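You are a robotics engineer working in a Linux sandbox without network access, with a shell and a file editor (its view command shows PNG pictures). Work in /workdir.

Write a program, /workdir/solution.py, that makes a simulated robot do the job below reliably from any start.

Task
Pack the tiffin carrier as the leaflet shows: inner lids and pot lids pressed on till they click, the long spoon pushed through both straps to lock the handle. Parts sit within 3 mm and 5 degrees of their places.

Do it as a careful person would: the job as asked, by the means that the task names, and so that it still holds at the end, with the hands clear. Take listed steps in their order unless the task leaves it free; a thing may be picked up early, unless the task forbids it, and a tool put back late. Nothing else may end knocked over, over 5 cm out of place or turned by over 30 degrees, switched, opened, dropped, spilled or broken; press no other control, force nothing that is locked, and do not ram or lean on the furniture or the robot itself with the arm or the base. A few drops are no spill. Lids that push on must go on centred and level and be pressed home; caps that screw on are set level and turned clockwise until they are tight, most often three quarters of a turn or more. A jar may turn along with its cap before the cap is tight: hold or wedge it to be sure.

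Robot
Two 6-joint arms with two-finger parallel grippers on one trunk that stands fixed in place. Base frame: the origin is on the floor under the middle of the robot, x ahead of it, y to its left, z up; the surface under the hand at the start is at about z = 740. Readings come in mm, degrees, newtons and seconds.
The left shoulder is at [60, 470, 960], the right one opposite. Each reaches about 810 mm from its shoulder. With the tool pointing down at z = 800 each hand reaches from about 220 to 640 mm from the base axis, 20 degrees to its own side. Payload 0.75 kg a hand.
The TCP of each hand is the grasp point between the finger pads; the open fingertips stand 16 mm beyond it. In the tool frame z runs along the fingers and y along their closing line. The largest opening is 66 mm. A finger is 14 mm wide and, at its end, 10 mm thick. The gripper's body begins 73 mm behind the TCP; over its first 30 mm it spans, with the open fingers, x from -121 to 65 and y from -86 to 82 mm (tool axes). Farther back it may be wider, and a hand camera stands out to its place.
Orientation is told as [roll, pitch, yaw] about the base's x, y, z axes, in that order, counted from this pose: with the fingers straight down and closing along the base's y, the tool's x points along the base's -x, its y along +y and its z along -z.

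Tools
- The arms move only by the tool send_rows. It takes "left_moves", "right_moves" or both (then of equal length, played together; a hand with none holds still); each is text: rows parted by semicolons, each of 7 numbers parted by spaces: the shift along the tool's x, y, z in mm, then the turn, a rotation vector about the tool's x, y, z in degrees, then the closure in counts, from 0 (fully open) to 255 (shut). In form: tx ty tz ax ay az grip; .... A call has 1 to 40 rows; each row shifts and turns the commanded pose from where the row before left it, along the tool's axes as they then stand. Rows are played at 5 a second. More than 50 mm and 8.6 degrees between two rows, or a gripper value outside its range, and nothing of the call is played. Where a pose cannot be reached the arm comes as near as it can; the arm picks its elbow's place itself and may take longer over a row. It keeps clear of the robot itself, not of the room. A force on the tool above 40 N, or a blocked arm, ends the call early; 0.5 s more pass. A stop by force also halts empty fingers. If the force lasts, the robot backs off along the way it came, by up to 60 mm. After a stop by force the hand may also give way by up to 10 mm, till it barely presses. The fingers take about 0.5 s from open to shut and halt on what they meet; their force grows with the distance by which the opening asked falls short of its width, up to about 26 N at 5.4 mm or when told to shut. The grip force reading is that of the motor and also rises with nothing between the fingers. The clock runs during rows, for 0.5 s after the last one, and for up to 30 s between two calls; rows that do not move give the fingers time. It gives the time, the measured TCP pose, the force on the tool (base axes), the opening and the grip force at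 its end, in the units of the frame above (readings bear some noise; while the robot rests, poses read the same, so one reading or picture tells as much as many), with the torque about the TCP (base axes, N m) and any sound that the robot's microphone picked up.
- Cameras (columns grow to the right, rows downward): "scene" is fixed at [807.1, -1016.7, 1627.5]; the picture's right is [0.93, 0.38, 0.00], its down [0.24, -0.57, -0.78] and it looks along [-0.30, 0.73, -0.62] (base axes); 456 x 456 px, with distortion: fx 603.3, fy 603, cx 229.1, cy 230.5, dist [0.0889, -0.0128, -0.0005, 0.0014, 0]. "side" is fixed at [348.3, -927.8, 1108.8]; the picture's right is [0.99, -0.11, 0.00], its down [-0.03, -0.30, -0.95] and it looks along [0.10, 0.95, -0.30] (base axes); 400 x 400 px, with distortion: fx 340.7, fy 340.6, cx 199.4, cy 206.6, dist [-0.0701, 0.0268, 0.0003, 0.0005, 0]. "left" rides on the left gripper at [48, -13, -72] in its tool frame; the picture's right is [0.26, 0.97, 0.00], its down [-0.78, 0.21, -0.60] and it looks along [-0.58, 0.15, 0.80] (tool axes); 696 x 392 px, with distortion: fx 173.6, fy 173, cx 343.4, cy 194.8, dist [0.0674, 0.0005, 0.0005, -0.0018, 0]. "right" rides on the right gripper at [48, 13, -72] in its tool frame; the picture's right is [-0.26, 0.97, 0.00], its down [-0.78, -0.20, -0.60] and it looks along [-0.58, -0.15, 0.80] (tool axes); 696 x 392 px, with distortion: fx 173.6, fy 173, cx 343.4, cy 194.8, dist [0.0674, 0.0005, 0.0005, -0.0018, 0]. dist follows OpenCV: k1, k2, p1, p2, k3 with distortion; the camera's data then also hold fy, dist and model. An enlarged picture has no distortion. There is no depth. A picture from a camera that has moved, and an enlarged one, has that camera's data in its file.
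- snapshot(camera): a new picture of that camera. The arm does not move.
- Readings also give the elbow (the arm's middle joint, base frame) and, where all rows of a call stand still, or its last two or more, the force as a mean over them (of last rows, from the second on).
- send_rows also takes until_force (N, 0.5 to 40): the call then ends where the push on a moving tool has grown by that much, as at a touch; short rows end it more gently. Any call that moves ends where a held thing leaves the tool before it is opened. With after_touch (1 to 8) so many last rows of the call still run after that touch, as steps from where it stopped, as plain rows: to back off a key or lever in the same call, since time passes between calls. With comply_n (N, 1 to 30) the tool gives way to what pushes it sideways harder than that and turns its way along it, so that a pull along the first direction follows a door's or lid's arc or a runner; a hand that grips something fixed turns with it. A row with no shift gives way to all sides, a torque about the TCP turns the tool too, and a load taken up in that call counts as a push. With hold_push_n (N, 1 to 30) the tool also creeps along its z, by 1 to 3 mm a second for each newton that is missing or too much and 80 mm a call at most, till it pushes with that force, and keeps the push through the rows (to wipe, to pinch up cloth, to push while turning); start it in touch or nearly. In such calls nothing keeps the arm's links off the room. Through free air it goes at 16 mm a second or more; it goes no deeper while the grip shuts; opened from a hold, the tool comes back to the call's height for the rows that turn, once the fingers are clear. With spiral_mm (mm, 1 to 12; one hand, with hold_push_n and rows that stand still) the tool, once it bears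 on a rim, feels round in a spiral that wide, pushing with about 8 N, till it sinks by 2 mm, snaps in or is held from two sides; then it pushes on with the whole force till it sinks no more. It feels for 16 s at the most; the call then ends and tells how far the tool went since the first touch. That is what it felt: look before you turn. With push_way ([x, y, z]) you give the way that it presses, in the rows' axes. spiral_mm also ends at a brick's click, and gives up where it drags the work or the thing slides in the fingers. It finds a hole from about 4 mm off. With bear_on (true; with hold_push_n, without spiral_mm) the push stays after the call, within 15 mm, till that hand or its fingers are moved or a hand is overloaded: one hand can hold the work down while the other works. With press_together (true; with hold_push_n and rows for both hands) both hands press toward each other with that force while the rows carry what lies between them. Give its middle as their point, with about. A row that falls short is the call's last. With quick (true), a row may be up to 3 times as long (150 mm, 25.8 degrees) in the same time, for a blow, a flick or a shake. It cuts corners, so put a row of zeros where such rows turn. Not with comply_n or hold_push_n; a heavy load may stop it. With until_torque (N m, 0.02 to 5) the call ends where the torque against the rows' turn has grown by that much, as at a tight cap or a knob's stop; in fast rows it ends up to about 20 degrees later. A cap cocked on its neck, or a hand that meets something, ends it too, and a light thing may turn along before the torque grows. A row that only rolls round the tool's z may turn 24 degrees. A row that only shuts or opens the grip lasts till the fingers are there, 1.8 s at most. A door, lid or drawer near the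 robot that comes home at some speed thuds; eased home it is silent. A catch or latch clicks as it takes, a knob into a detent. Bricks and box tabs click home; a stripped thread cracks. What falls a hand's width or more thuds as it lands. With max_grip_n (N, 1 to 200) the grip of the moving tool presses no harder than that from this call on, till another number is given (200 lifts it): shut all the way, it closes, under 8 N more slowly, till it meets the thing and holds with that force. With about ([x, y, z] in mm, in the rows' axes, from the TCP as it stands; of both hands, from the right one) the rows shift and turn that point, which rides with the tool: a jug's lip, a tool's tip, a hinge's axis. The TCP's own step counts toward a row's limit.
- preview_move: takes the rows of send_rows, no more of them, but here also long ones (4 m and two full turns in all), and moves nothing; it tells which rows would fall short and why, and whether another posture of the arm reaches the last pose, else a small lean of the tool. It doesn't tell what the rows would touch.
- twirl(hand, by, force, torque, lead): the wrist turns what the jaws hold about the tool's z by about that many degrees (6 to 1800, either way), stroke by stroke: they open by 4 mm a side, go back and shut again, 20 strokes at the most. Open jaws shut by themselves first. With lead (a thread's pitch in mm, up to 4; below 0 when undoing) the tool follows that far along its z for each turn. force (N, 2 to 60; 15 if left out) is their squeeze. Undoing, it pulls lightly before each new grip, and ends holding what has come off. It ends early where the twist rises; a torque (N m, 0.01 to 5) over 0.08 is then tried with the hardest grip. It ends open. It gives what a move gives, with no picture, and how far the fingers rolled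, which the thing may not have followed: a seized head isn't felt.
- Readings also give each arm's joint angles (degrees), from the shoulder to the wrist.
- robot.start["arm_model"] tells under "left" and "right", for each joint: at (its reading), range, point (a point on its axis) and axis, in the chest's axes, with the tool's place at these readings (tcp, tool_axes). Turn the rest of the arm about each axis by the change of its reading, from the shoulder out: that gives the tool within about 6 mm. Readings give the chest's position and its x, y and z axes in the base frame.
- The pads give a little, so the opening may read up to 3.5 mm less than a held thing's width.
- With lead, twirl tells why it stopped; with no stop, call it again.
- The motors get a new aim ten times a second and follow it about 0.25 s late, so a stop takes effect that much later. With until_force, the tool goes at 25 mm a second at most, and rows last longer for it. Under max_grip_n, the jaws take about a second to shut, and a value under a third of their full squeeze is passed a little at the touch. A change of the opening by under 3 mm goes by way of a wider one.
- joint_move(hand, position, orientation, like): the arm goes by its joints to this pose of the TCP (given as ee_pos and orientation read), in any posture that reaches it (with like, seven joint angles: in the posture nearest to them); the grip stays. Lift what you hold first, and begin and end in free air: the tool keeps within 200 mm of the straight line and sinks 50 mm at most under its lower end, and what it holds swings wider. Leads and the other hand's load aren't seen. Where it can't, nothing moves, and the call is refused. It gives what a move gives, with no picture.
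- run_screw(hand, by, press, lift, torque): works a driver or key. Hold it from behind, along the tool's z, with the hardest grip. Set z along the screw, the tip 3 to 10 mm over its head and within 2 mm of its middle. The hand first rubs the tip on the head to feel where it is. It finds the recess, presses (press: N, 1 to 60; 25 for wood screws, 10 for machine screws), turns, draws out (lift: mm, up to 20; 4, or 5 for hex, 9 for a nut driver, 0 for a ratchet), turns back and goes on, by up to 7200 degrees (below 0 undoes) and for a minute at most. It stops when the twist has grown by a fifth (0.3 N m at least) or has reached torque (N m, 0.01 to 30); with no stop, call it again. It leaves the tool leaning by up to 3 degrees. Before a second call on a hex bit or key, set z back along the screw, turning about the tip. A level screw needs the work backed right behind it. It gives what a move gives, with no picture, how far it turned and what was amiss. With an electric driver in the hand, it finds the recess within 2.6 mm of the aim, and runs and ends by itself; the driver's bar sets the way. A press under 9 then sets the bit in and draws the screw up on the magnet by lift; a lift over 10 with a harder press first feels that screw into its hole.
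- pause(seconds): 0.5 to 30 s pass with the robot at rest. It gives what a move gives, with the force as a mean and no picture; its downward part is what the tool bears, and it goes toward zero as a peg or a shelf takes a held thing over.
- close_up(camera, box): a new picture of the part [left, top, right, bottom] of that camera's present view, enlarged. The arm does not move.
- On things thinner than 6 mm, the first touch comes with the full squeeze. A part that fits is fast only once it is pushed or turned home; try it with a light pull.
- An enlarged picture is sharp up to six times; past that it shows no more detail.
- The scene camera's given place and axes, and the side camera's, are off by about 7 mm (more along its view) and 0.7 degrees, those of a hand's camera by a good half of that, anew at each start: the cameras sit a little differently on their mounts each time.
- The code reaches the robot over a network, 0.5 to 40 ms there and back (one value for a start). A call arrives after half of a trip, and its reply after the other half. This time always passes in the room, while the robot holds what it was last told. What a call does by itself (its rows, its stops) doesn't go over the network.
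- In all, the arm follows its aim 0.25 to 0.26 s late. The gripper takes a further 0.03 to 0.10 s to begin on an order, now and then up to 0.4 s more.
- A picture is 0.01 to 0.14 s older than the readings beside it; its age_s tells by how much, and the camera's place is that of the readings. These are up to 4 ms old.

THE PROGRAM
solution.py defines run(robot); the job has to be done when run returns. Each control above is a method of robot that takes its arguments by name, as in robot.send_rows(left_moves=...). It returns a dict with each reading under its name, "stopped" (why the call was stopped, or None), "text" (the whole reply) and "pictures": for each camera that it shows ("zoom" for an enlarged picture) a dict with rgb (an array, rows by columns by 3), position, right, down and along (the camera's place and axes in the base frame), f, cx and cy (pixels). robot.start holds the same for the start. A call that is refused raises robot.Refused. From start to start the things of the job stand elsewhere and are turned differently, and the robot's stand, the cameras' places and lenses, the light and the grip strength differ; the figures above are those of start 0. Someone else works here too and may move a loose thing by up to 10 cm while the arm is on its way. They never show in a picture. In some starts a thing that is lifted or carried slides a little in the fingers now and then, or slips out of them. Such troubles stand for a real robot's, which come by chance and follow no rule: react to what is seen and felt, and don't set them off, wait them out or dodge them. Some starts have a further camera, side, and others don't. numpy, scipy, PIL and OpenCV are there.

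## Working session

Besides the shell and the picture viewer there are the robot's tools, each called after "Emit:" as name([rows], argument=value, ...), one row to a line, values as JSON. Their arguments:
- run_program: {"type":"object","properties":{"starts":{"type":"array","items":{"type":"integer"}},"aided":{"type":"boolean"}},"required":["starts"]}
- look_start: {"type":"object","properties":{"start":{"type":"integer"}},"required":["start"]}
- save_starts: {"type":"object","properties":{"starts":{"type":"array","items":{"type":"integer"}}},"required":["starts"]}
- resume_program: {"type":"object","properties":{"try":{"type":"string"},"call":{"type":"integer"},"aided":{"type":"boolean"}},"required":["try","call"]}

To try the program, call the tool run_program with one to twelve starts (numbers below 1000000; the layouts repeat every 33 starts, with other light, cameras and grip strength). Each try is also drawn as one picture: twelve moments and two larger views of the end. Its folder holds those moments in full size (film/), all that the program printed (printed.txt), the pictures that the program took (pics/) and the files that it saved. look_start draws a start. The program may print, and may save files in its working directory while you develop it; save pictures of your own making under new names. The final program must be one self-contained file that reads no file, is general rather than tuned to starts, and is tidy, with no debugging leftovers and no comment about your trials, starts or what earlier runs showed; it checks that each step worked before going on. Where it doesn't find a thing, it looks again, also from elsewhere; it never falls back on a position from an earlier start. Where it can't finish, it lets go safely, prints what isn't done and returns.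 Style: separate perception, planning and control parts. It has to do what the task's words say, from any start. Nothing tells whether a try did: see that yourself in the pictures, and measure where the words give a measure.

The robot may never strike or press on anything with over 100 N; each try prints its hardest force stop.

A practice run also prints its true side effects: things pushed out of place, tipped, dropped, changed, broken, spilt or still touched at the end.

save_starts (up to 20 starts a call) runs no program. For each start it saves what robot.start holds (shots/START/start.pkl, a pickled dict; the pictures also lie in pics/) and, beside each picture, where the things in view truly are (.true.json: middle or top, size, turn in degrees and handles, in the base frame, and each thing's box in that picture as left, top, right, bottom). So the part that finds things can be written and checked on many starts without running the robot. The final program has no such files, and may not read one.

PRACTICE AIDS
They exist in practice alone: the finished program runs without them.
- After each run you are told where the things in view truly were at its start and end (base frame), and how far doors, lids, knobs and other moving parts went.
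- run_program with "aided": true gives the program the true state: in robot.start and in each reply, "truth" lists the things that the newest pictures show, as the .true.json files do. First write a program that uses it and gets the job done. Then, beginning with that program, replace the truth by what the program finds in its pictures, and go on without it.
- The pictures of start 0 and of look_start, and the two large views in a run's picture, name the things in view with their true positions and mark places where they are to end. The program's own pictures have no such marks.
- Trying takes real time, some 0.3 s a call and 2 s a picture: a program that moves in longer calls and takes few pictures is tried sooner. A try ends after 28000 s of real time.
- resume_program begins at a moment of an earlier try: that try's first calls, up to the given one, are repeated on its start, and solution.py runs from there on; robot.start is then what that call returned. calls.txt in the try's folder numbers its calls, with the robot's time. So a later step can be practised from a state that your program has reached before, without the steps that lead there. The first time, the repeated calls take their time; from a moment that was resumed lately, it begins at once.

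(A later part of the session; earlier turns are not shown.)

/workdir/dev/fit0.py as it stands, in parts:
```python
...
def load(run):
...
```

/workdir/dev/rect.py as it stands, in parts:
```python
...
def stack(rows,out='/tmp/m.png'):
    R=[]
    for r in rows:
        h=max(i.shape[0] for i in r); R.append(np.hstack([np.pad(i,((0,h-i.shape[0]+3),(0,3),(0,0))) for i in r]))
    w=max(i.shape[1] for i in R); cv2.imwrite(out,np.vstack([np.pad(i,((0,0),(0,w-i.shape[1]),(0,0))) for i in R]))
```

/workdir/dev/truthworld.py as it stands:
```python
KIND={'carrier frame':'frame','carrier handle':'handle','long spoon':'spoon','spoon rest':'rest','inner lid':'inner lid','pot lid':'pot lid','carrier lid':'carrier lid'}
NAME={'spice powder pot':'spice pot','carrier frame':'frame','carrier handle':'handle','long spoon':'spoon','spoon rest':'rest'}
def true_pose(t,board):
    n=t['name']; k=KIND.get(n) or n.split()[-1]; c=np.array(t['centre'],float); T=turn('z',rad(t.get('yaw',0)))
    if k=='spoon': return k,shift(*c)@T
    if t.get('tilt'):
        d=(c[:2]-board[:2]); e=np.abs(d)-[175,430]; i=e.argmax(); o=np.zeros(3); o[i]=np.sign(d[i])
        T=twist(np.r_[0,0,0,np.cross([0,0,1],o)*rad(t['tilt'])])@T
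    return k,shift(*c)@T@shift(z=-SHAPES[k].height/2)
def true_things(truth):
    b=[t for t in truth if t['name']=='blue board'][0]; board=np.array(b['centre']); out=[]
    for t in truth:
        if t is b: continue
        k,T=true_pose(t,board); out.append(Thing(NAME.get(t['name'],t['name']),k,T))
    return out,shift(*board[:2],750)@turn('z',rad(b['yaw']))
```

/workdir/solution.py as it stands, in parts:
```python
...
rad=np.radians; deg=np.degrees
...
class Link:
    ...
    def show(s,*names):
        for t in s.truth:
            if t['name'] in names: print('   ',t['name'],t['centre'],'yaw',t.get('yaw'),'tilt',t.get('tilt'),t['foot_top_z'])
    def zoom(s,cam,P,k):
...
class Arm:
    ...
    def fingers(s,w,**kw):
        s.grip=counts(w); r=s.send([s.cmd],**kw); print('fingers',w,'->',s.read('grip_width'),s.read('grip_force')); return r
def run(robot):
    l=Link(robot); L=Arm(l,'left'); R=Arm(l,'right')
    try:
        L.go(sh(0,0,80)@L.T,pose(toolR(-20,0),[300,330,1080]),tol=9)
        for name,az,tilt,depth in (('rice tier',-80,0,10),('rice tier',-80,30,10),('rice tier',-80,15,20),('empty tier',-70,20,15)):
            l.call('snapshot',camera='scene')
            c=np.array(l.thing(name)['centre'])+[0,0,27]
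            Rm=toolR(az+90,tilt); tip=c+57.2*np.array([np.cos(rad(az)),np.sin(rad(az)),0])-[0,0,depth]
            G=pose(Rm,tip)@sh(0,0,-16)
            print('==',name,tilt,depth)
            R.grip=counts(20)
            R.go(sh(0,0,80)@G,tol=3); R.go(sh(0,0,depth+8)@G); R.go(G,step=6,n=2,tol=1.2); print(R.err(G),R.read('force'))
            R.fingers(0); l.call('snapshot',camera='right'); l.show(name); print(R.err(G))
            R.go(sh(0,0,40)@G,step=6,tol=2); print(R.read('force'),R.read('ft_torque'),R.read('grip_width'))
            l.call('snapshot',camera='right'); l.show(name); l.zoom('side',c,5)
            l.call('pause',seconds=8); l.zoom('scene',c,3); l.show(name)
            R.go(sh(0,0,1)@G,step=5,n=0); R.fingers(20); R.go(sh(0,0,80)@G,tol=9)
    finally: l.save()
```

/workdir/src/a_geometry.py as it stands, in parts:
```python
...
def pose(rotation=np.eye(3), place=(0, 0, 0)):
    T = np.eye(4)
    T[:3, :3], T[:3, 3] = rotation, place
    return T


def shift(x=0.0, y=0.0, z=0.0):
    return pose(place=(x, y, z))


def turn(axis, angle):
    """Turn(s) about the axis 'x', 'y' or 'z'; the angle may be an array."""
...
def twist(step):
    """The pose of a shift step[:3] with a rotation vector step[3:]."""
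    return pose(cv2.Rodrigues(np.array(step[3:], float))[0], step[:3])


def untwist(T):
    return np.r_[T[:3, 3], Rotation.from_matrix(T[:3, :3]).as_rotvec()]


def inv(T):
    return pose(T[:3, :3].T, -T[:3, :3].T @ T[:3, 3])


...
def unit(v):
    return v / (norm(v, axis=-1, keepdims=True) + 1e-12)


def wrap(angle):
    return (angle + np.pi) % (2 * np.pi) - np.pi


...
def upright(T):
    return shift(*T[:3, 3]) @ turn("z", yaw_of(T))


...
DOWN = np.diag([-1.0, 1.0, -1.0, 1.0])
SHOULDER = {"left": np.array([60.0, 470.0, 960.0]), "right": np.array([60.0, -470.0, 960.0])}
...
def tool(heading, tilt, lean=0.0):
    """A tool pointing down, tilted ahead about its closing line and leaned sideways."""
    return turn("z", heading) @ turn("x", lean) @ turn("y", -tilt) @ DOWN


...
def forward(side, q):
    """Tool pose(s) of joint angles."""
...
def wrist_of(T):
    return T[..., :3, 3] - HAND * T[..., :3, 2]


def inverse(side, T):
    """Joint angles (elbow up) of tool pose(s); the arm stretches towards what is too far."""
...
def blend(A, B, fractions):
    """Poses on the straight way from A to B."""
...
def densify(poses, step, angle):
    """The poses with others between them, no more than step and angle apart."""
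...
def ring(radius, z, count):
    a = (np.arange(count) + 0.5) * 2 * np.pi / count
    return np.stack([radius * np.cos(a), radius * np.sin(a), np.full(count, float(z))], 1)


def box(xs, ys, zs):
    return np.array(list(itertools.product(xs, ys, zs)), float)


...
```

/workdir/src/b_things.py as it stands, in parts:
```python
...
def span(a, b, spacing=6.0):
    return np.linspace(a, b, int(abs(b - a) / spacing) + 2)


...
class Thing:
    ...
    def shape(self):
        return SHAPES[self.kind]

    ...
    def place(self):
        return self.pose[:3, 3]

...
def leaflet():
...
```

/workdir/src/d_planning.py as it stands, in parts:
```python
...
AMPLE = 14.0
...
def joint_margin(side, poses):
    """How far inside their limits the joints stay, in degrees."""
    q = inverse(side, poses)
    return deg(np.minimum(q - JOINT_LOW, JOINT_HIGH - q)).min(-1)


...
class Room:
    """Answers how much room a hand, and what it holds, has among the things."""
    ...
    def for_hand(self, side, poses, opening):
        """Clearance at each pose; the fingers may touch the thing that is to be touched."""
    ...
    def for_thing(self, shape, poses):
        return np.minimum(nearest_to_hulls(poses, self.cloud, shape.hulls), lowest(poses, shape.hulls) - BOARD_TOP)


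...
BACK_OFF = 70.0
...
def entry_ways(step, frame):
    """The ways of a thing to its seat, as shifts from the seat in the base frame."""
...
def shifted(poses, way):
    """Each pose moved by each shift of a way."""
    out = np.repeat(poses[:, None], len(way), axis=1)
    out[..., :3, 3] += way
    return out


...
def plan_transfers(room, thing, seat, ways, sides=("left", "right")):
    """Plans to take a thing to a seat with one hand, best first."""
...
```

```bash
cd /workdir; sed -i "s/if t is b: continue/if t is b or not (t['name'] in KIND or t['name'].split()[-1] in ('tier','pot')): continue/" dev/truthworld.py
cat >> src/d_planning.py <<'E'


def within_reach(side, T):
    """The pose, drawn in towards the shoulder until the wrist has reach to spare."""
    w = wrist_of(T) - SHOULDER[side]
    spare = np.sqrt(max(570.0**2 - w[2]**2, 0)) - norm(w[:2])
    return shift(*unit(w[:2]) * min(spare, 0)) @ T


def swing(side, A, B, fractions):
    """Orientations from A to B that turn about the vertical the way round that the wrist can."""
    x, y, z, w = Rotation.from_matrix(B[:3, :3] @ A[:3, :3].T).as_quat()
    change = inverse(side, B) - inverse(side, A)
    expected = change[0] - change[5] - 0.5 * change[3]
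    about_vertical = expected + wrap(2 * np.arctan2(z, w) - expected)
    return turn("z", np.asarray(fractions) * about_vertical) @ blend(A, turn("z", -about_vertical) @ B, fractions)


def detour(side, A, B, height, vias):
    """Key poses from A up to a height, past the vias and down to B."""
    places = np.array([[*p[:2], height] for p in [A[:3, 3], *vias, B[:3, 3]]])
    along = np.r_[0, np.cumsum(norm(np.diff(places, axis=0), axis=1) + 1e-3)]
    fractions = np.unique(np.r_[along / along[-1], np.linspace(0, 1, 7)].round(6))
    keys = swing(side, A, B, fractions)
    keys[:, :3, 3] = np.stack([np.interp(fractions * along[-1], along, c) for c in places.T], 1)
    keys = [T if norm(T[:3, 3] - A[:3, 3]) < 1 or norm(T[:3, 3] - B[:3, 3]) < 1 else within_reach(side, T) for T in keys]
    return [A, *keys, B]


def find_route(room, side, A, B, opening, pivot, load=None):
    """A short clear way from A to B, if need be over things or round the pivot.

    `load` is the held thing's shape and its pose in the tool's axes. Gives None if there is no way.
    """
    def clearance(poses):
        free = room.for_hand(side, poses, opening)
        return free if load is None else np.minimum(free, room.for_thing(load[0], poses @ load[1]))

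    needed = min(AMPLE - 2, clearance(np.array([A, B])).min() - 1)
    lowest_height = max(A[2, 3], B[2, 3])
    heights = lowest_height + np.array([0, 25, 60, 110, 170, 240, 310])
    around = [[]] + [[pivot + p] for radius in (170, 240) for p in ring(radius, 0, 12)]

    def length(option):
        places = np.array([p[:2] for p in [A[:3, 3], *option[1], B[:3, 3]]])
        return norm(np.diff(places, axis=0), axis=1).sum() + (2 if load is None else 4) * option[0]

    best, best_room = None, 2.0
    for height, vias in sorted(itertools.product(heights[heights < 1180], around), key=length):
        keys = detour(side, A, B, height, vias)
        poses = densify(keys, 18, rad(5))
        if joint_margin(side, poses[1:-1]).min(initial=1) <= 0:
            continue
        least = clearance(poses[1:-1]).min(initial=AMPLE)
        if least >= needed:
            return keys
        if least > best_room:
            best, best_room = keys, least
    return best
E
cat > dev/c2.py <<'E'
import pickle,time
np.set_printoptions(linewidth=200,suppress=True,precision=1)
TH={'left':([1,-.4,-.3,-2.9,-1.1,-.9],[-7.4,3.7,-3.8]),'right':([.1,.5,-.1,-.8,.3,-3.2],[-1,-.6,.7])}
PLAY=rad([.15,.7,.45,.15,.2,.15])
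def counts(w): return int(round(np.interp(w,[0,10,17,33,49,66],[255,220,190,128,64,0])))
def paced(keys,speed):
    poses=densify(keys,1.5,rad(.4)); d=np.diff(poses[:,:3,3],axis=0)
    a=np.arccos(np.clip((np.einsum('nij,nij->n',poses[1:,:3,:3],poses[:-1,:3,:3])-1)/2,-1,1))
    ds=np.maximum(np.maximum(norm(d,axis=1),a*280),1e-6); s=np.r_[0,np.cumsum(ds)]
    real=np.nonzero(norm(d,axis=1)>.05)[0]; limit=np.full(len(s),float(speed)); limit[[0,-1]]=4
    if len(real)>1:
        kink=norm(np.diff(unit(d[real]),axis=0),axis=1); limit[real[1:]]=np.minimum(limit[real[1:]],np.maximum(4,6/(kink+1e-6)))
    v=np.sqrt((limit[None]**2+2*7*np.abs(s[:,None]-s[None])).min(1)); v=np.minimum(v,speed)
    t=np.r_[0,np.cumsum(ds*2/(v[1:]+v[:-1]))]; n=int(np.ceil(t[-1]-.01)) or 1
    return poses[np.minimum(np.searchsorted(t,np.arange(1,n+1)*t[-1]/n-1e-9),len(t)-1)]
class Link:
    def __init__(s,robot): s.r=robot; s.last=robot.start; s.log=[('start',{},s.slim(robot.start))]; s.truth=robot.start.get('truth')
    def slim(s,r): return {k:({c:{a:b for a,b in p.items() if a!='rgb'} for c,p in v.items()} if k=='pictures' else v) for k,v in r.items()}
    def call(s,name,**kw):
        r=getattr(s.r,name)(**kw); s.log.append((name,kw,s.slim(r)))
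        if 'left_ee_pos' in r: s.last=r
        if r.get('truth'): s.truth=r['truth']
        known=('left','right','chest','t','stopped','text','pictures','truth')
        extra={k:v for k,v in r.items() if not k.startswith(known) }
        if extra: print('  !!',extra)
        for line in r['text'].split('\n'):
            if not line.startswith(known) and name=='send_rows': print('  >>',line[:200])
        return r
    def save(s): pickle.dump(s.log,open('log.pkl','wb'))
    def zoom(s,cam,P,k):
        pic=s.r.start['pictures'][cam]
        d=np.array(P)-pic['position']; Rm=np.array([pic['right'],pic['down'],pic['along']])
        K=np.array([[pic['f'],0,pic['cx']],[0,pic['fy'],pic['cy']],[0,0,1]])
        u,v=cv2.projectPoints((Rm@d)[None],np.zeros(3),np.zeros(3),K,np.array(pic['dist']))[0].ravel()
        H,W=pic['rgb'].shape[:2]
        u=np.clip(u,W/k/2,W-W/k/2); v=np.clip(v,H/k/2,H-H/k/2)
        return s.call('close_up',camera=cam,box=[int(u-W/k/2),int(v-H/k/2),int(u+W/k/2),int(v+H/k/2)])
class Arm:
    def __init__(s,link,h):
        s.l=link; s.h=h; s.dq=rad(TH[h][0]); s.base=np.array(TH[h][1],float); s.grip=0
        s.bias=np.zeros(6); s.cmd=s.q
    def read(s,k): return s.l.last[s.h+'_'+k]
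    @property
    def q(s): return inverse(s.h,pose(Rotation.from_euler('xyz',s.read('orientation'),degrees=True).as_matrix()@DOWN[:3,:3],s.read('ee_pos')))
    @property
    def T(s): return shift(*s.base)@forward(s.h,s.q+s.dq)
    def joints(s,T): return inverse(s.h,shift(*-s.base)@T)-s.dq
    def send(s,cmds,**kw):
        rows=[]; A=forward(s.h,s.cmd)
        for c in cmds:
            B=forward(s.h,c); D=untwist(inv(A)@B); A=B
            rows.append(' '.join('%.4f'%v for v in (*D[:3],*deg(D[3:])))+' %d'%s.grip)
        for i in range(0,len(rows),40):
            r=s.l.call('send_rows',**{s.h+'_moves':';'.join(rows[i:i+40])},**kw)
            if r['stopped']:
                s.cmd=s.q+s.bias; print('  stopped:',r['stopped']); return r
        s.cmd=cmds[-1]
        return r
    def move(s,*Ts,speed=32,learn=True,start=None,**kw):
        A=s.T if start is None else start
        Q=s.joints(paced([A,*Ts],speed))
        at=s.joints(A); q0=s.q; lead=np.clip(s.cmd-at-s.bias,-PLAY,PLAY); cmds=[]
        if learn: s.bias=s.cmd-s.q-lead
        for q in Q:
            d=q-at; k=np.clip(np.abs(d)/rad(.12),0,1); lead=lead+k*(np.sign(d)*PLAY-lead); at=q
            cmds.append(q+lead+s.bias)
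        r=s.send(cmds,**kw)
        if learn and not r['stopped']:
            moved=np.abs(s.q-q0)>rad(.15); far=np.abs(s.q-q0)>rad(3)
            s.bias+=np.where(far,.8,np.where(moved,.4,.25))*(Q[-1]-s.q)
        return r
    def err(s,T): return s.T[:3,3]-T[:3,3]
    def go(s,*Ts,tol=1.0,n=5,**kw):
        r=s.move(*Ts,**kw); E=[norm(s.err(Ts[-1]))]
        while E[-1]>tol and len(E)<=n and not r['stopped']:
            r=s.move(Ts[-1]); E.append(norm(s.err(Ts[-1])))
        if tol<3: print('  go',np.array(E),'t %.0f'%r['t'])
        return r
    def fingers(s,w,**kw):
        s.grip=counts(w); r=s.send([s.cmd],**kw); return r
E
cat > dev/e7.py <<'E'
def run(robot):
    l=Link(robot); arms={h:Arm(l,h) for h in('left','right')}
    l.call('snapshot',camera='scene')
    things,board=true_things(l.truth); fr=[t for t in things if t.kind=='frame'][0]; fix=box([140],span(-600,600,20),[833])
    def refresh(*ts,cam='scene'):
        l.call('snapshot',camera=cam)
        for t in ts:
            c=[x for x in l.truth if (NAME.get(x['name'],x['name'])==t.name)]
            if not c: print('  unseen',t.name); continue
            x=min(c,key=lambda x:norm(np.array(x['centre'])-t.place)); T=true_pose(dict(x,tilt=0),None)[1]
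            if t.shape.turns==0: T=at(upright(t.pose),T[:3,3])
            t.pose=T; t.info='%s tilt %s yaw %s z %s'%((t.place-fr.place).round(1),x.get('tilt'),x.get('yaw'),np.array(x['foot_top_z'])-750)
    park={h:shift(280,s*450,1080)@tool(0,0) for h,s in(('left',1),('right',-1))}
    try:
        for h,a in arms.items(): a.go(shift(z=1080-a.T[2,3])@a.T,park[h],tol=9)
        for st in leaflet()[:STEPS]:
            th=[t for t in things if not t.packed and t.kind==st.kind and (t.name==st.name or 'lid' in st.kind)][0]
            seat=fr.pose@st.seat; room=Room(things,fix,th)
            p=plan_transfers(room,th,seat,entry_ways(st,fr.pose))[0]; a=arms[p.side]; print('==',st.name,p.side,len(l.log))
            o=arms['left' if p.side=='right' else 'right']
            if norm(o.err(park[o.h]))>30: o.go(*find_route(Room(things,fix),o.h,o.T,park[o.h],30,fr.place)[1:],tol=9)
            a.grip=counts(p.grasp.open_to); pre=p.pick@shift(z=-BACK_OFF)
            a.go(*find_route(Room(things,fix),a.h,a.T,pre,p.grasp.open_to,fr.place)[1:],tol=3); l.call('snapshot',camera=a.h)
            a.go(p.pick@shift(z=-22),tol=1.2); a.go(p.pick,speed=8,tol=1.5,n=2); a.fingers(0); print('  width',a.read('grip_width'),a.read('grip_force'))
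            hold=inv(th.pose)@a.T; up=shift(z=60)@p.pick
            a.go(shift(z=10)@p.pick,up,speed=12,tol=3); th.pose=a.T@inv(hold); refresh(th,cam=a.h); print('  lifted',th.info,'w',a.read('grip_width'),'F',a.read('force'))
            ways=shifted(p.place[None],p.way)[0]
            keys=find_route(room,a.h,a.T,ways[0],p.grasp.width,fr.place,(th.shape,inv(p.grasp.pose)))
            a.go(*keys[1:],speed=24,tol=3); l.call('snapshot',camera=a.h)
            th.pose=a.T@inv(hold); refresh(th,fr); seat=fr.pose@st.seat; goal=ways[-1].copy()
            off=seat[:3,3]+p.way[0]-th.place+a.err(ways[0]); print('  in-hand offset',off,th.info); ways[:,:3,3]+=off; goal=ways[-1]
            if st.kind=='spoon':
                for T in ways[1:]:
                    a.go(T,speed=5,tol=1.5,n=2); l.call('snapshot',camera=a.h); th.pose=a.T@inv(hold); refresh(th,fr); print('   ',th.info,a.read('force'))
            else:
                hov=shift(z=11)@goal
                a.go(*ways[1:-2],hov,speed=12,tol=1); l.call('snapshot',camera=a.h); th.pose=a.T@inv(hold); refresh(th,fr); seat=fr.pose@st.seat
                off=np.r_[(seat[:3,3]-th.place+a.err(hov))[:2],0]; goal=shift(*off)@goal; hov=shift(z=11)@goal; print('  hover',th.info,off)
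                a.go(hov,tol=.8); prev=hov
                for dz in (5,1,-2,-5)+((-9,-13,-18,-24,-30,-38) if st.clicks else ()):
                    T=shift(z=dz)@goal; r=a.move(T,speed=3,learn=False,start=prev); prev=T
                    print('   dz',dz,'at',a.err(goal),'F',a.read('force'))
                    if r['stopped'] or 'click' in r['text'].lower(): break
                th.pose=a.T@inv(hold); refresh(th,fr); print('  pressed',th.info)
                if not r['stopped']: a.move(shift(z=0)@goal,speed=6,learn=False,start=prev)
            a.fingers(p.grasp.free_at)
            if st.kind=='spoon': a.go(shift(z=60)@a.T,tol=9)
            else: a.go(shift(z=max(25,p.way[0][2]))@goal,speed=10,tol=9)
            l.call('snapshot',camera=a.h); refresh(th,fr); th.packed=True; print('  placed',th.info,'frame',fr.place,fr.info); l.zoom('side',th.place,5)
            if st.kind not in('spoon','handle'): a.go(shift(*p.way[0][:2])@a.T,tol=9)
    finally: l.save()
STEPS=13
E
cat src/a_geometry.py src/b_things.py src/d_planning.py dev/truthworld.py dev/c2.py dev/e7.py > solution.py; python3 -c "import solution"
```

```text
(no output)
```

Emit:
run_program(starts=[0], aided=true)

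```text
start 0: the program crashed; ended at 364 s after 312 calls; force stops 0; side effects: none; picture: runs/010_start0/film.png
truly, at the start (base frame, mm): carrier frame middle [415.0, 20.0, 875.0], turned -90.0 degrees; rice tier middle [550.0, -140.0, 777.0], turned -90.0 degrees; dal tier middle [585.0, 168.0, 777.0], turned 100.0 degrees; rasam tier middle [633.0, 373.0, 777.0], turned 9.0 degrees; empty tier middle [400.0, -140.0, 777.0], turned -90.0 degrees; spice powder pot middle [515.0, -255.0, 762.0], turned -90.0 degrees; cashew pot middle [528.0, -404.0, 762.0], turned 162.0 degrees; carrier lid middle [570.0, 20.0, 764.0], turned -90.0 degrees; carrier handle middle [335.0, -280.0, 777.0], turned -90.0 degrees; long spoon middle [312.0, 28.0, 768.0], turned -90.0 degrees; inner lid middle [400.0, 180.0, 758.0], turned -90.0 degrees; inner lid middle [430.0, 393.0, 758.0], turned -3.0 degrees; pot lid middle [377.0, -415.0, 758.0], turned -106.0 degrees; pot lid middle [425.0, -255.0, 760.0], turned -90.0 degrees; spoon rest middle [312.0, 45.0, 760.0], turned -90.0 degrees; blue board middle [460.0, 20.0, 745.0], turned -90.0 degrees
truly, at the end (base frame, mm): carrier frame middle [418.0, 66.0, 875.0], turned -69.0 degrees; rice tier middle [418.0, 67.0, 781.0], turned -50.0 degrees; dal tier middle [417.0, 68.0, 830.0], turned 110.0 degrees; rasam tier middle [418.0, 68.0, 879.0], turned -9.0 degrees; empty tier middle [419.0, 68.0, 928.0], turned -55.0 degrees; spice powder pot middle [490.0, -252.0, 762.0], turned -96.0 degrees; cashew pot middle [432.0, 47.0, 918.0], turned -125.0 degrees; carrier lid middle [570.0, 20.0, 764.0], turned -90.0 degrees; carrier handle middle [335.0, -280.0, 777.0], turned -90.0 degrees; long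 spoon middle [312.0, 28.0, 768.0], turned -90.0 degrees; inner lid middle [417.0, 68.0, 843.0], turned -82.0 degrees; inner lid middle [418.0, 68.0, 892.0], turned -22.0 degrees; pot lid middle [377.0, -416.0, 758.0], turned -105.0 degrees; pot lid middle [425.0, -255.0, 760.0], turned -90.0 degrees; spoon rest middle [312.0, 45.0, 760.0], turned -90.0 degrees; blue board middle [460.0, 20.0, 745.0], turned -90.0 degrees
[ -1.   1. 151.] tilt 0 yaw -77.0 z [151. 206.]
  placed [ -1.   1. 151.] tilt 0 yaw -77.0 z [151. 205.] frame [422.  15. 750.] [0. 0. 0.] tilt 0 yaw -89.0 z [  0. 250.]
  !! {'4.97 times; it has an f, cx and cy of its own': ''}
== cashew pot right 251
  go [1.3 1.3 1.1] t 292
  go [1.3] t 293
  width 3.2 25.9
  lifted [ 107.  -416.    53.5] tilt 5 yaw 161.0 z [52. 81.] w 2.9 F [-0.2, -0.3, -3.2]
  in-hand offset [ 0.9 -1.5  5.5] [-130.   -26.   211.5] tilt 6 yaw -149.0 z [209. 240.]
  go [6.9 0.6] t 309
  hover [  1.  -26.  164.5] tilt 6 yaw -149.0 z [162. 192.] [-0.2 -0.2  0. ]
  go [1.4 1.1 1.  1.9 4.  3.7] t 313
   dz 5 at [ 0.3 -0.4  5.9] F [0.0, 0.9, 1.8]
   dz 1 at [0.6 0.7 3.4] F [0.2, 1.2, 2.8]
   dz -2 at [0.5 1.6 1.8] F [0.2, 0.5, 3.0]
   dz -5 at [0.6 2.3 0.3] F [-1.1, 2.6, 7.3]
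  pressed [  1.  -25.  156.5] tilt 1 yaw -150.0 z [156. 181.]
  placed [  1.  -26.  155.5] tilt 0 yaw -149.0 z [156. 181.] frame [422.  15. 750.] [0. 0. 0.] tilt 0 yaw -89.0 z [  0. 250.]
  !! {'4.98 times; it has an f, cx and cy of its own': ''}
== spice pot right 287
  go [0.9] t 331
  go [0.8] t 333
  width 2.8 26.0
  lifted [  68.  -267.    -0.5] tilt 0 yaw -96.0 z [ 0. 25.] w 0.0 F [1.5, 0.8, -2.5]
  stopped: stopped in row 1 (right hand): the held thing left the tool; the commanded pose is now the measured one
  in-hand offset [23.6  4.1 60.2] [  68.  -267.    -0.5] tilt 0 yaw -96.0 z [ 0. 25.]
  go [11.7  2.3  5.9  1.3  3.1  2.1] t 351
  hover [  68.  -267.    -0.5] tilt 0 yaw -96.0 z [ 0. 25.] [-69.4 293.9   0. ]
Traceback (most recent call last):
  File "solution.py", line 731, in run
    a.go(hov,tol=.8); prev=hov
    ~~~~^^^^^^^^^^^^
  File "solution.py", line 688, in go
    r=s.move(Ts[-1]); E.append(norm(s.err(Ts[-1])))
  File "solution.py", line 679, in move
    r=s.send(cmds,**kw)
  File "solution.py", line 666, in send
    r=s.l.call('send_rows',**{s.h+'_moves':';'.join(rows[i:i+40])},**kw)
  File "solution.py", line 632, in call
    r=getattr(s.r,name)(**kw); s.log.append((name,kw,s.slim(r)))
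Refused: row 3 steps farther than a row can; nothing moved
```

```bash
cd /workdir; grep -v "own': ''" runs/010_start0/printed.txt | head -112 | cut -c1-150 | sed 's/  */ /g'
```

```text
== rice tier right 4
 go [4.4 0.8] t 21
 go [2.5 3.6 0.7] t 23
 width 3.9 25.9
 lifted [ 136. -158. 59.] tilt 0 yaw -87.0 z [ 59. 114.] w 3.9 F [8.4, 6.1, -4.0]
 in-hand offset [-0.5 -0.9 1.3] [-128. -1. 65.] tilt 1 yaw -72.0 z [ 63. 120.]
 go [3.1 1.7 4.9 3.2 1.8 2.3] t 43
 hover [-1. 2. 15.] tilt 1 yaw -72.0 z [14. 69.] [-0.8 -0.6 0. ]
 go [1.5 1.6 3. 4.9 1.3 2.6] t 47
 dz 5 at [ 1.1 -0.2 4.9] F [-1.4, -1.4, -0.8]
 dz 1 at [1.4 1. 3.2] F [0.5, 2.5, -0.3]
 dz -2 at [1.7 1.2 1.8] F [-1.4, -0.7, 0.2]
 dz -5 at [ 1.4 1.1 -0.3] F [-0.6, -0.4, 6.9]
 pressed [1. 1. 4.] tilt 0 yaw -72.0 z [ 4. 58.]
 placed [ 0. -1. 4.] tilt 0 yaw -72.0 z [ 4. 58.] frame [416. 21. 750.] [0. 0. 0.] tilt 0 yaw -90.0 z [ 0. 250.]
== dal tier left 47
 go [4. 2.3 3.3 1.7 1.6 1.8] t 77
 go [5. 1.9 1.3] t 80
 width 2.5 25.8
 lifted [169. 142. 59.] tilt 1 yaw 97.0 z [ 58. 114.] w 2.5 F [1.2, -1.8, -5.0]
 in-hand offset [ 0.7 1.9 -1.5] [-130. -2. 74.] tilt 1 yaw 86.0 z [ 73. 129.]
 go [1.5 0.8] t 96
 hover [ 0. 0. 56.] tilt 2 yaw 87.0 z [ 53. 113.] [-0.2 0.3 0. ]
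 go [1.2 2.2 2.6 0.5] t 99
 dz 5 at [ 0.1 -0.7 8.5] F [0.5, -1.8, -1.6]
 dz 1 at [-0.5 -0.8 5.5] F [0.7, -0.3, 3.3]
 dz -2 at [-0.3 -1. 5.5] F [-2.0, 3.2, 4.3]
 dz -5 at [-0.2 -1.6 5.5] F [-0.9, 0.5, 12.5]
 pressed [ 0. -2. 53.] tilt 0 yaw 87.0 z [ 53. 107.]
 placed [ 0. -1. 53.] tilt 0 yaw 87.0 z [ 53. 107.] frame [416. 21. 750.] [0. 0. 0.] tilt 0 yaw -90.0 z [ 0. 250.]
== dal tier's inner lid left 88
 go [3.2 1.2 1.1] t 116
 go [2.2 1.1] t 118
 width 14.4 25.6
 lifted [-17. 157. 59.5] tilt 0 yaw -90.0 z [59. 76.] w 14.4 F [-0.9, -0.2, -2.3]
 in-hand offset [-0.5 0.3 -2. ] [-129. 1. 120.5] tilt 0 yaw -105.0 z [120. 138.]
 go [0.5] t 129
 hover [-1. -1. 92.5] tilt 0 yaw -105.0 z [ 92. 110.] [0.6 1.3 0. ]
 go [1.9 1.8 0.7] t 131
 dz 5 at [0.7 0.1 6.2] F [-0.1, -1.5, 1.7]
 !! {'heard': 'snap'}
 >> heard: snap
 dz 1 at [0.7 0.3 3.6] F [-0.9, 0.4, 3.6]
 dz -2 at [ 0.7 -0.5 2.9] F [-2.4, 0.0, 6.1]
 dz -5 at [ 1.2 -1. 2.9] F [-2.6, 2.6, 8.4]
 dz -9 at [ 1.6 -1.4 2.8] F [-5.9, 3.9, 12.2]
 dz -13 at [ 2.1 -2.2 2.8] F [-7.2, 4.8, 17.4]
 dz -18 at [ 3.3 -2.9 2.7] F [-7.9, 8.0, 19.5]
 dz -24 at [ 4.4 -4.3 2.4] F [-7.6, 8.1, 23.2]
 dz -30 at [ 5.7 -5.6 2.3] F [-7.8, 8.9, 25.5]
 dz -38 at [ 7.9 -7.4 2. ] F [-7.4, 9.9, 28.7]
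 pressed [ 7. -8. 83.5] tilt 0 yaw -105.0 z [ 84. 101.]
 placed [-4. 6. 84.5] tilt 0 yaw -104.0 z [ 84. 101.] frame [419. 18. 750.] [0. 0. 0.] tilt 0 yaw -90.0 z [ 0. 250.]
== rasam tier left 126
 go [3. 3.6 3.7 2.3 2.3 2.7] t 162
 go [1.1] t 163
 width 3.5 26.1
 lifted [214. 352. 57.] tilt 1 yaw 8.0 z [ 55. 113.] w 3.5 F [0.9, 0.3, -4.9]
 in-hand offset [-0.1 1.3 -1.7] [-129. -1. 123.] tilt 1 yaw -31.0 z [121. 178.]
 go [1.4 3.7 2. 1.6 4.5 2.8] t 181
 hover [ -3. 0. 110.] tilt 2 yaw -31.0 z [107. 167.] [ 0.3 -0.5 0. ]
 go [2.5 3.7 1.4 1.7 1.5 0.8] t 186
 dz 5 at [-0.1 -0. 5.5] F [-0.8, -0.5, -0.6]
 dz 1 at [-0.2 0.6 2.9] F [-1.7, 0.0, 0.8]
 dz -2 at [0.4 0.3 1. ] F [-1.4, 0.5, 6.5]
 dz -5 at [ 0.7 -0.6 1.3] F [-1.5, 1.4, 8.0]
 pressed [ 1. -1. 102.] tilt 0 yaw -31.0 z [102. 156.]
 placed [ 1. 0. 102.] tilt 0 yaw -31.0 z [102. 156.] frame [419. 18. 750.] [0. 0. 0.] tilt 0 yaw -90.0 z [ 0. 250.]
== rasam tier's inner lid left 170
 go [2.4 2.5 1.3 0.8] t 204
 go [1.1] t 206
 width 14.5 25.7
 lifted [ 10. 376. 60.5] tilt 0 yaw -3.0 z [60. 78.] w 14.5 F [-0.2, 0.6, -2.6]
 in-hand offset [-1.4 -1.6 -2.7] [-128. 1. 170.5] tilt 0 yaw -44.0 z [170. 187.]
 go [1.5 6.5 1.4 1.2 1. 2.4] t 222
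 hover [ 0. -1. 143.5] tilt 0 yaw -45.0 z [143. 161.] [-0.1 0.7 0. ]
 go [1.3 3. 0.8 3.3 2.1 2.1] t 227
 dz 5 at [ 0. -0.1 5.5] F [1.4, -1.8, 1.4]
 !! {'heard': 'snap'}
 >> heard: snap
 dz 1 at [ 0.2 -0.1 3.3] F [1.8, -2.3, 9.4]
 dz -2 at [ 0.3 -0.1 3.3] F [-0.1, 0.4, 9.1]
 dz -5 at [ 0.6 -0.7 3.4] F [0.8, 0.1, 13.4]
 dz -9 at [ 1. -1.2 3.6] F [-2.1, 2.3, 13.4]
 dz -13 at [ 1.4 -2.1 3.4] F [-2.3, 3.5, 17.2]
 dz -18 at [ 2.2 -2.4 3.4] F [-3.7, 4.2, 20.1]
 dz -24 at [ 2.7 -3. 2.3] F [-4.0, 5.5, 23.0]
 dz -30 at [ 3.8 -4.5 2.3] F [-3.5, 5.6, 28.3]
 dz -38 at [ 5. -6.1 2.2] F [-4.6, 6.8, 36.2]
 pressed [ 4. -6. 133.5] tilt 0 yaw -44.0 z [133. 150.]
 placed [ -1. 2. 133.5] tilt 0 yaw -44.0 z [133. 150.] frame [422. 15. 750.] [0. 0. 0.] tilt 0 yaw -89.0 z [ 0. 250.]
== empty tier right 217
 go [1.] t 257
 go [1.4] t 258
 width 2.1 25.8
 lifted [ -22. -157. 59.] tilt 0 yaw -93.0 z [ 58. 113.] w 2.1 F [0.1, 0.1, -3.9]
 in-hand offset [-0.1 2.7 0.6] [-130. -6. 170.] tilt 0 yaw -77.0 z [170. 225.]
 go [3.2 2.8 1.3 1.3 4.5 2.8] t 272
 hover [ 1. 1. 165.] tilt 1 yaw -77.0 z [164. 220.] [-0.7 -0.4 0. ]
 go [1. 0.6] t 273
 dz 5 at [0.4 0. 4.4] F [5.2, 7.5, 0.1]
 dz 1 at [-0.1 0.6 0.2] F [5.1, 7.9, 1.3]
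 dz -2 at [-0.1 0.7 -0.3] F [4.6, 6.7, 1.9]
 dz -5 at [-0.3 0.6 -0.2] F [4.6, 7.9, 3.3]
 pressed [ -1. 1. 151.] tilt 0 yaw -77.0 z [151. 206.]
 placed [ -1. 1. 151.] tilt 0 yaw -77.0 z [151. 205.] frame [422. 15. 750.] [0. 0. 0.] tilt 0 yaw -89.0 z [ 0. 250.]
== cashew pot right 251
 go [1.3 1.3 1.1] t 292
 go [1.3] t 293
 width 3.2 25.9
 lifted [ 107. -416. 53.5] tilt 5 yaw 161.0 z [52. 81.] w 2.9 F [-0.2, -0.3, -3.2]
 in-hand offset [ 0.9 -1.5 5.5] [-130. -26. 211.5] tilt 6 yaw -149.0 z [209. 240.]
```

View /workdir/runs/010_start0/film.png

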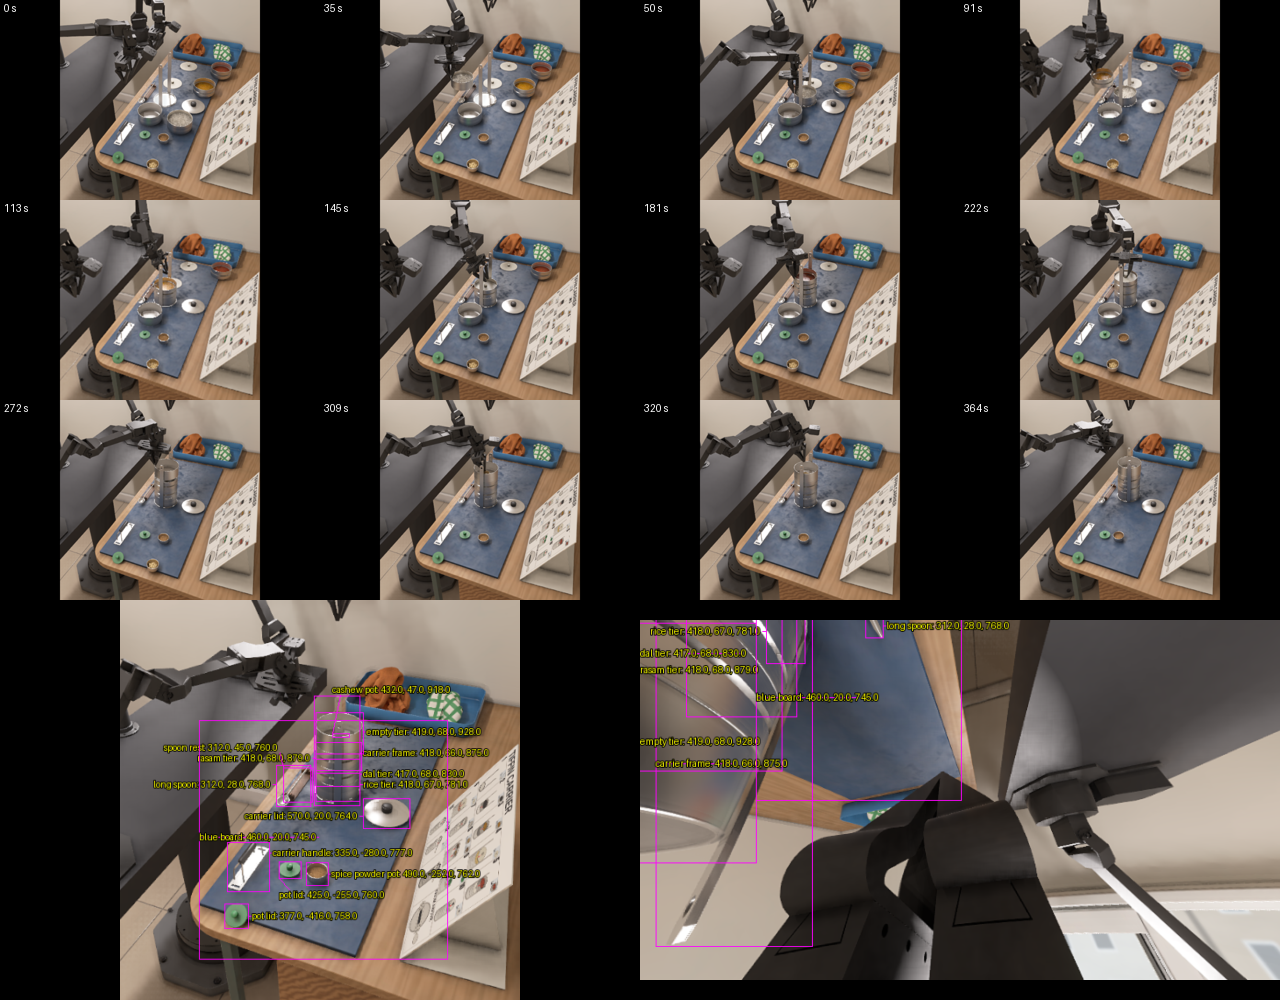

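```bash
cd /workdir
cat > dev/lag.py <<'E'
import sys,pickle
exec(open('/workdir/src/a_geometry.py').read())
np.set_printoptions(linewidth=200,suppress=True,precision=2)
def rd(r,h): return pose(Rotation.from_euler('xyz',r[h+'_orientation'],degrees=True).as_matrix()@DOWN[:3,:3],r[h+'_ee_pos'])
def series(run):
    log=pickle.load(open(run+'/log.pkl','rb')); C={h:rd(log[0][2],h) for h in('left','right')}; out=[]; last=log[0][2]
    for i,(n,kw,r) in enumerate(log):
        if n!='send_rows':
            if 'left_ee_pos' in r: last=r
            continue
        for h in C:
            if h+'_moves' in kw:
                c0=inverse(h,C[h]); cs=[]
                for row in kw[h+'_moves'].split(';'):
                    v=np.array(row.split(),float); C[h]=C[h]@twist(np.r_[v[:3],rad(v[3:6])]); cs.append(inverse(h,C[h]))
                if r['stopped']: C[h]=rd(r,h)
                out.append(dict(i=i,h=h,n=len(cs),c0=deg(c0),cs=deg(cs),c=deg(inverse(h,C[h])),q0=deg(inverse(h,rd(last,h))),q=deg(inverse(h,rd(r,h))),t=r['t'],r=r))
        last=r
    return out
if __name__=='__main__':
    for d in series(sys.argv[1]):
        if int(sys.argv[2])<=d['i']<=int(sys.argv[3]): print(d['i'],d['h'][0],d['n'],'%.1f'%d['t'],'dc',d['c']-d['c0'],'dq',d['q']-d['q0'],'lag',d['c']-d['q'],d['r'][d['h']+'_grip_width'])
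E
python3 dev/lag.py runs/010_start0 287 298 | sed 's/  */ /g';echo; python3 dev/lag.py runs/010_start0 20 37| sed 's/  */ /g'; echo;  python3 dev/lag.py runs/010_start0 185 200| sed 's/  */ /g'
```

```text
287 r 24 328.8 dc [ -59.54 -0.32 39.4 58.13 -33.74 -150.07] dq [ -59.71 -2.06 39.21 58.53 -33.79 -150.01] lag [-0.06 0.49 0.44 0.06 -0.42 -0.2 ] 15.4
288 r 2 329.7 dc [ 0.66 0.34 0.19 -0.83 0.22 0.48] dq [ 0.48 0.45 0.34 -0.3 0.18 -0.23] lag [ 0.13 0.37 0.29 -0.48 -0.38 0.51] 15.4
290 r 5 331.2 dc [ 2.93 6.84 -3.02 3.97 -5.22 -2.51] dq [ 2.95 6.61 -2.08 3.6 -5.12 -1.98] lag [ 0.1 0.61 -0.65 -0.11 -0.48 -0.02] 15.4
291 r 4 332.6 dc [ 1.28 3.47 -1.56 1.99 -1.95 -1.46] dq [ 1.3 3.35 -1.54 1.89 -2. -1.18] lag [ 0.08 0.72 -0.67 -0.01 -0.43 -0.29] 15.4
292 r 1 333.5 dc [0. 0. 0. 0. 0. 0.] dq [ 0.01 0.08 -0.06 0.37 -0.15 -0.39] lag [ 0.08 0.65 -0.61 -0.38 -0.28 0.1 ] 2.8
293 r 6 335.2 dc [-0.15 -8.97 -0.9 -7.56 6.66 9.54] dq [-0.01 -7.28 -1.3 -8.06 6.91 10.01] lag [-0.07 -1.04 -0.21 0.12 -0.53 -0.37] 0.0
295 r 27 335.9 dc [ 0.06 0.96 0.01 -0.27 0.94 0.59] dq [-0.01 -0.08 -0.2 -0.16 0.41 0.22] lag [0. 0. 0. 0. 0. 0.] 0.0
298 r 40 344.5 dc [ 33.86 14.67 -69.06 -18.82 40.11 46.59] dq [ 34.15 14.71 -68.63 -19.86 39.99 46.93] lag [-0.29 -0.04 -0.44 1.04 0.11 -0.34] 0.0

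21 r 17 39.0 dc [-12.45 16.51 -19.79 -0.18 3.63 -12.46] dq [-12.53 16.95 -21.6 0. 4.34 -12.37] lag [-0.07 -0.4 0.85 0.41 -0.53 -0.24] 3.8
22 r 1 39.7 dc [ 0.49 -1.75 0.92 -0.12 -0.31 0.2 ] dq [ 0.36 -0.11 0.48 -0.06 0.12 -0.02] lag [ 0.05 -2.05 1.28 0.36 -0.97 -0.02] 3.8
23 r 1 40.5 dc [-0.35 -0.34 0.44 0. -0.43 0.14] dq [ 0.1 0.01 0.62 -0.14 -0.49 0.23] lag [-0.4 -2.39 1.1 0.5 -0.92 -0.11] 3.8
24 r 1 41.2 dc [-0.23 -0.34 -0.97 0.29 0.21 -0.33] dq [-0.41 -0.02 -0.28 0.22 0.23 -0.16] lag [-0.22 -2.71 0.4 0.57 -0.94 -0.27] 3.8
25 r 1 41.9 dc [ 0.37 -0.32 0.77 -0.23 -0.26 0.06] dq [ 0. -0.44 0.23 -0.01 -0.49 -0.09] lag [ 0.15 -2.59 0.94 0.35 -0.7 -0.12] 3.8
26 r 1 42.6 dc [ 0.18 1.45 -0.79 -0.09 0.53 0.26] dq [ 0.44 0.03 0.04 -0.15 0.07 0.48] lag [-0.11 -1.17 0.12 0.41 -0.24 -0.34] 3.8
29 r 1 43.4 dc [-0.37 -1.56 1.2 0.25 0.02 -0.39] dq [-0.18 0.04 0.14 0.01 0.39 -0.18] lag [-0.3 -2.76 1.18 0.65 -0.61 -0.55] 3.8
30 r 1 44.1 dc [-0.05 -0.19 0.16 0.08 -0.55 -0.15] dq [-0.13 -0.66 0.87 0.22 -0.71 -0.3 ] lag [-0.21 -2.29 0.47 0.51 -0.46 -0.41] 3.8
31 r 1 45.0 dc [ 0.26 1.59 -1.18 -0.35 0.53 0.36] dq [-0.04 0. -0.33 -0.15 0.32 0.11] lag [ 0.09 -0.71 -0.39 0.31 -0.25 -0.15] 3.8
32 r 1 45.7 dc [ 0.13 0.47 -0.39 0.02 0.01 0.04] dq [ 0.21 0.06 -0.53 -0.01 0.18 0.12] lag [ 0. -0.3 -0.25 0.34 -0.42 -0.23] 3.8
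33 r 1 46.4 dc [-0.26 0.41 0.96 0.05 -0.47 -0.24] dq [-0.06 0.33 0.17 0. -0.5 -0.07] lag [-0.2 -0.23 0.54 0.38 -0.39 -0.41] 3.8
34 r 1 47.1 dc [-0.03 0.07 -0.21 0.03 0.53 -0.02] dq [-0.1 0.36 -0.14 0.02 0.64 -0.11] lag [-0.13 -0.51 0.47 0.4 -0.5 -0.32] 3.8
35 r 2 48.0 dc [-0. 0.34 0.54 0. -1.28 0. ] dq [-0.03 0.45 -0.11 -0. -0.63 -0.03] lag [-0.1 -0.62 1.11 0.4 -1.15 -0.28] 3.8
36 r 2 49.0 dc [-0. 0.31 0.18 -0. -0.5 0. ] dq [ 0.03 0.06 0.22 -0.01 -0.71 0.03] lag [-0.14 -0.37 1.08 0.41 -0.94 -0.32] 3.8
37 r 1 49.7 dc [-0. 0.24 0.13 0. -0.37 0. ] dq [-0.03 0.15 -0.01 0.07 -0.21 -0.06] lag [-0.1 -0.28 1.22 0.33 -1.1 -0.26] 4.0

185 l 15 218.4 dc [ 12.07 19.74 -26.12 -2.06 8.76 12. ] dq [ 11.99 18.7 -27.37 -2.38 9.63 12.38] lag [ 0.24 -0.04 1.25 -0.23 -1.13 0.3 ] 14.5
186 l 1 219.1 dc [-0.46 -1.69 0.89 0.43 -0.81 -0.61] dq [-0.12 -0.13 1.71 0.3 -1.72 -0.34] lag [-0.1 -1.6 0.44 -0.11 -0.22 0.03] 14.5
187 l 2 220.0 dc [-0.08 -0.23 -1.22 0.02 0.91 -0.05] dq [-0.1 -0.15 -1.19 0.17 1.16 -0.27] lag [-0.08 -1.68 0.41 -0.25 -0.47 0.25] 14.5
188 l 1 220.8 dc [ 0.07 -0.08 1.05 -0.36 -0.5 0.39] dq [-0.01 -0.25 0.93 -0.06 -0.77 0.11] lag [ 0. -1.51 0.53 -0.55 -0.19 0.52] 14.5
189 l 1 221.5 dc [ 0.08 1.47 -1.12 -0.09 0.61 0.1 ] dq [ 0.02 -0.02 -0.33 -0.27 0.35 0.36] lag [ 0.06 -0.02 -0.27 -0.37 0.06 0.26] 14.5
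190 l 1 222.2 dc [ 0.02 0.19 -0.23 0.37 0.17 -0.4 ] dq [-0.01 0.1 -0.49 0.15 0.44 -0.15] lag [ 0.09 0.07 -0. -0.15 -0.2 0.01] 14.5
193 l 1 222.9 dc [ 0.11 -1.1 1.34 0.02 -0.66 -0.06] dq [ 0. -0.02 0.26 0.02 -0.11 -0.49] lag [ 0.2 -1.01 1.08 -0.15 -0.74 0.43] 14.5
194 l 1 223.6 dc [ 0.07 -0.26 0.34 0. -0.3 0.47] dq [ 0.02 0.08 0.63 0.03 -0.51 0.44] lag [ 0.25 -1.34 0.79 -0.18 -0.53 0.47] 14.5
195 l 1 224.4 dc [ 0.03 -0.18 -1.01 -0.1 0.49 -0.03] dq [-0.03 -0.08 -0.39 -0.01 0.47 0.06] lag [ 0.31 -1.44 0.17 -0.27 -0.51 0.38] 14.5
196 l 1 225.1 dc [ 0.06 -0.06 0.81 -0.06 -0.5 -0.19] dq [ 0.02 -0.07 0.72 -0.05 -0.73 0.04] lag [ 0.35 -1.43 0.26 -0.29 -0.28 0.14] 14.5
197 l 1 225.9 dc [ 0.04 0.13 -1.01 0.06 0.59 -0.12] dq [-0. 0.05 -1.1 0.01 1.04 -0.03] lag [ 0.39 -1.35 0.34 -0.24 -0.73 0.05] 14.5
198 l 1 226.6 dc [ 0.04 -0.08 1.09 0.04 -0.63 -0.08] dq [ 0.02 -0.04 0.87 -0.01 -0.92 -0.26] lag [ 0.42 -1.39 0.56 -0.18 -0.43 0.22] 14.5
199 l 2 227.5 dc [ 0. 1.28 0.72 -0.05 -0.88 0.32] dq [ 0.04 -0.11 0.91 -0.06 -1.11 0.06] lag [ 0.38 0.01 0.38 -0.18 -0.2 0.48] 14.5
200 l 2 228.4 dc [-0. 0.26 0.56 -0.03 -0.67 0.11] dq [ 0.08 -0.04 0.51 -0.21 -0.6 0.23] lag [ 0.3 0.31 0.42 -0. -0.27 0.35] 14.5
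```

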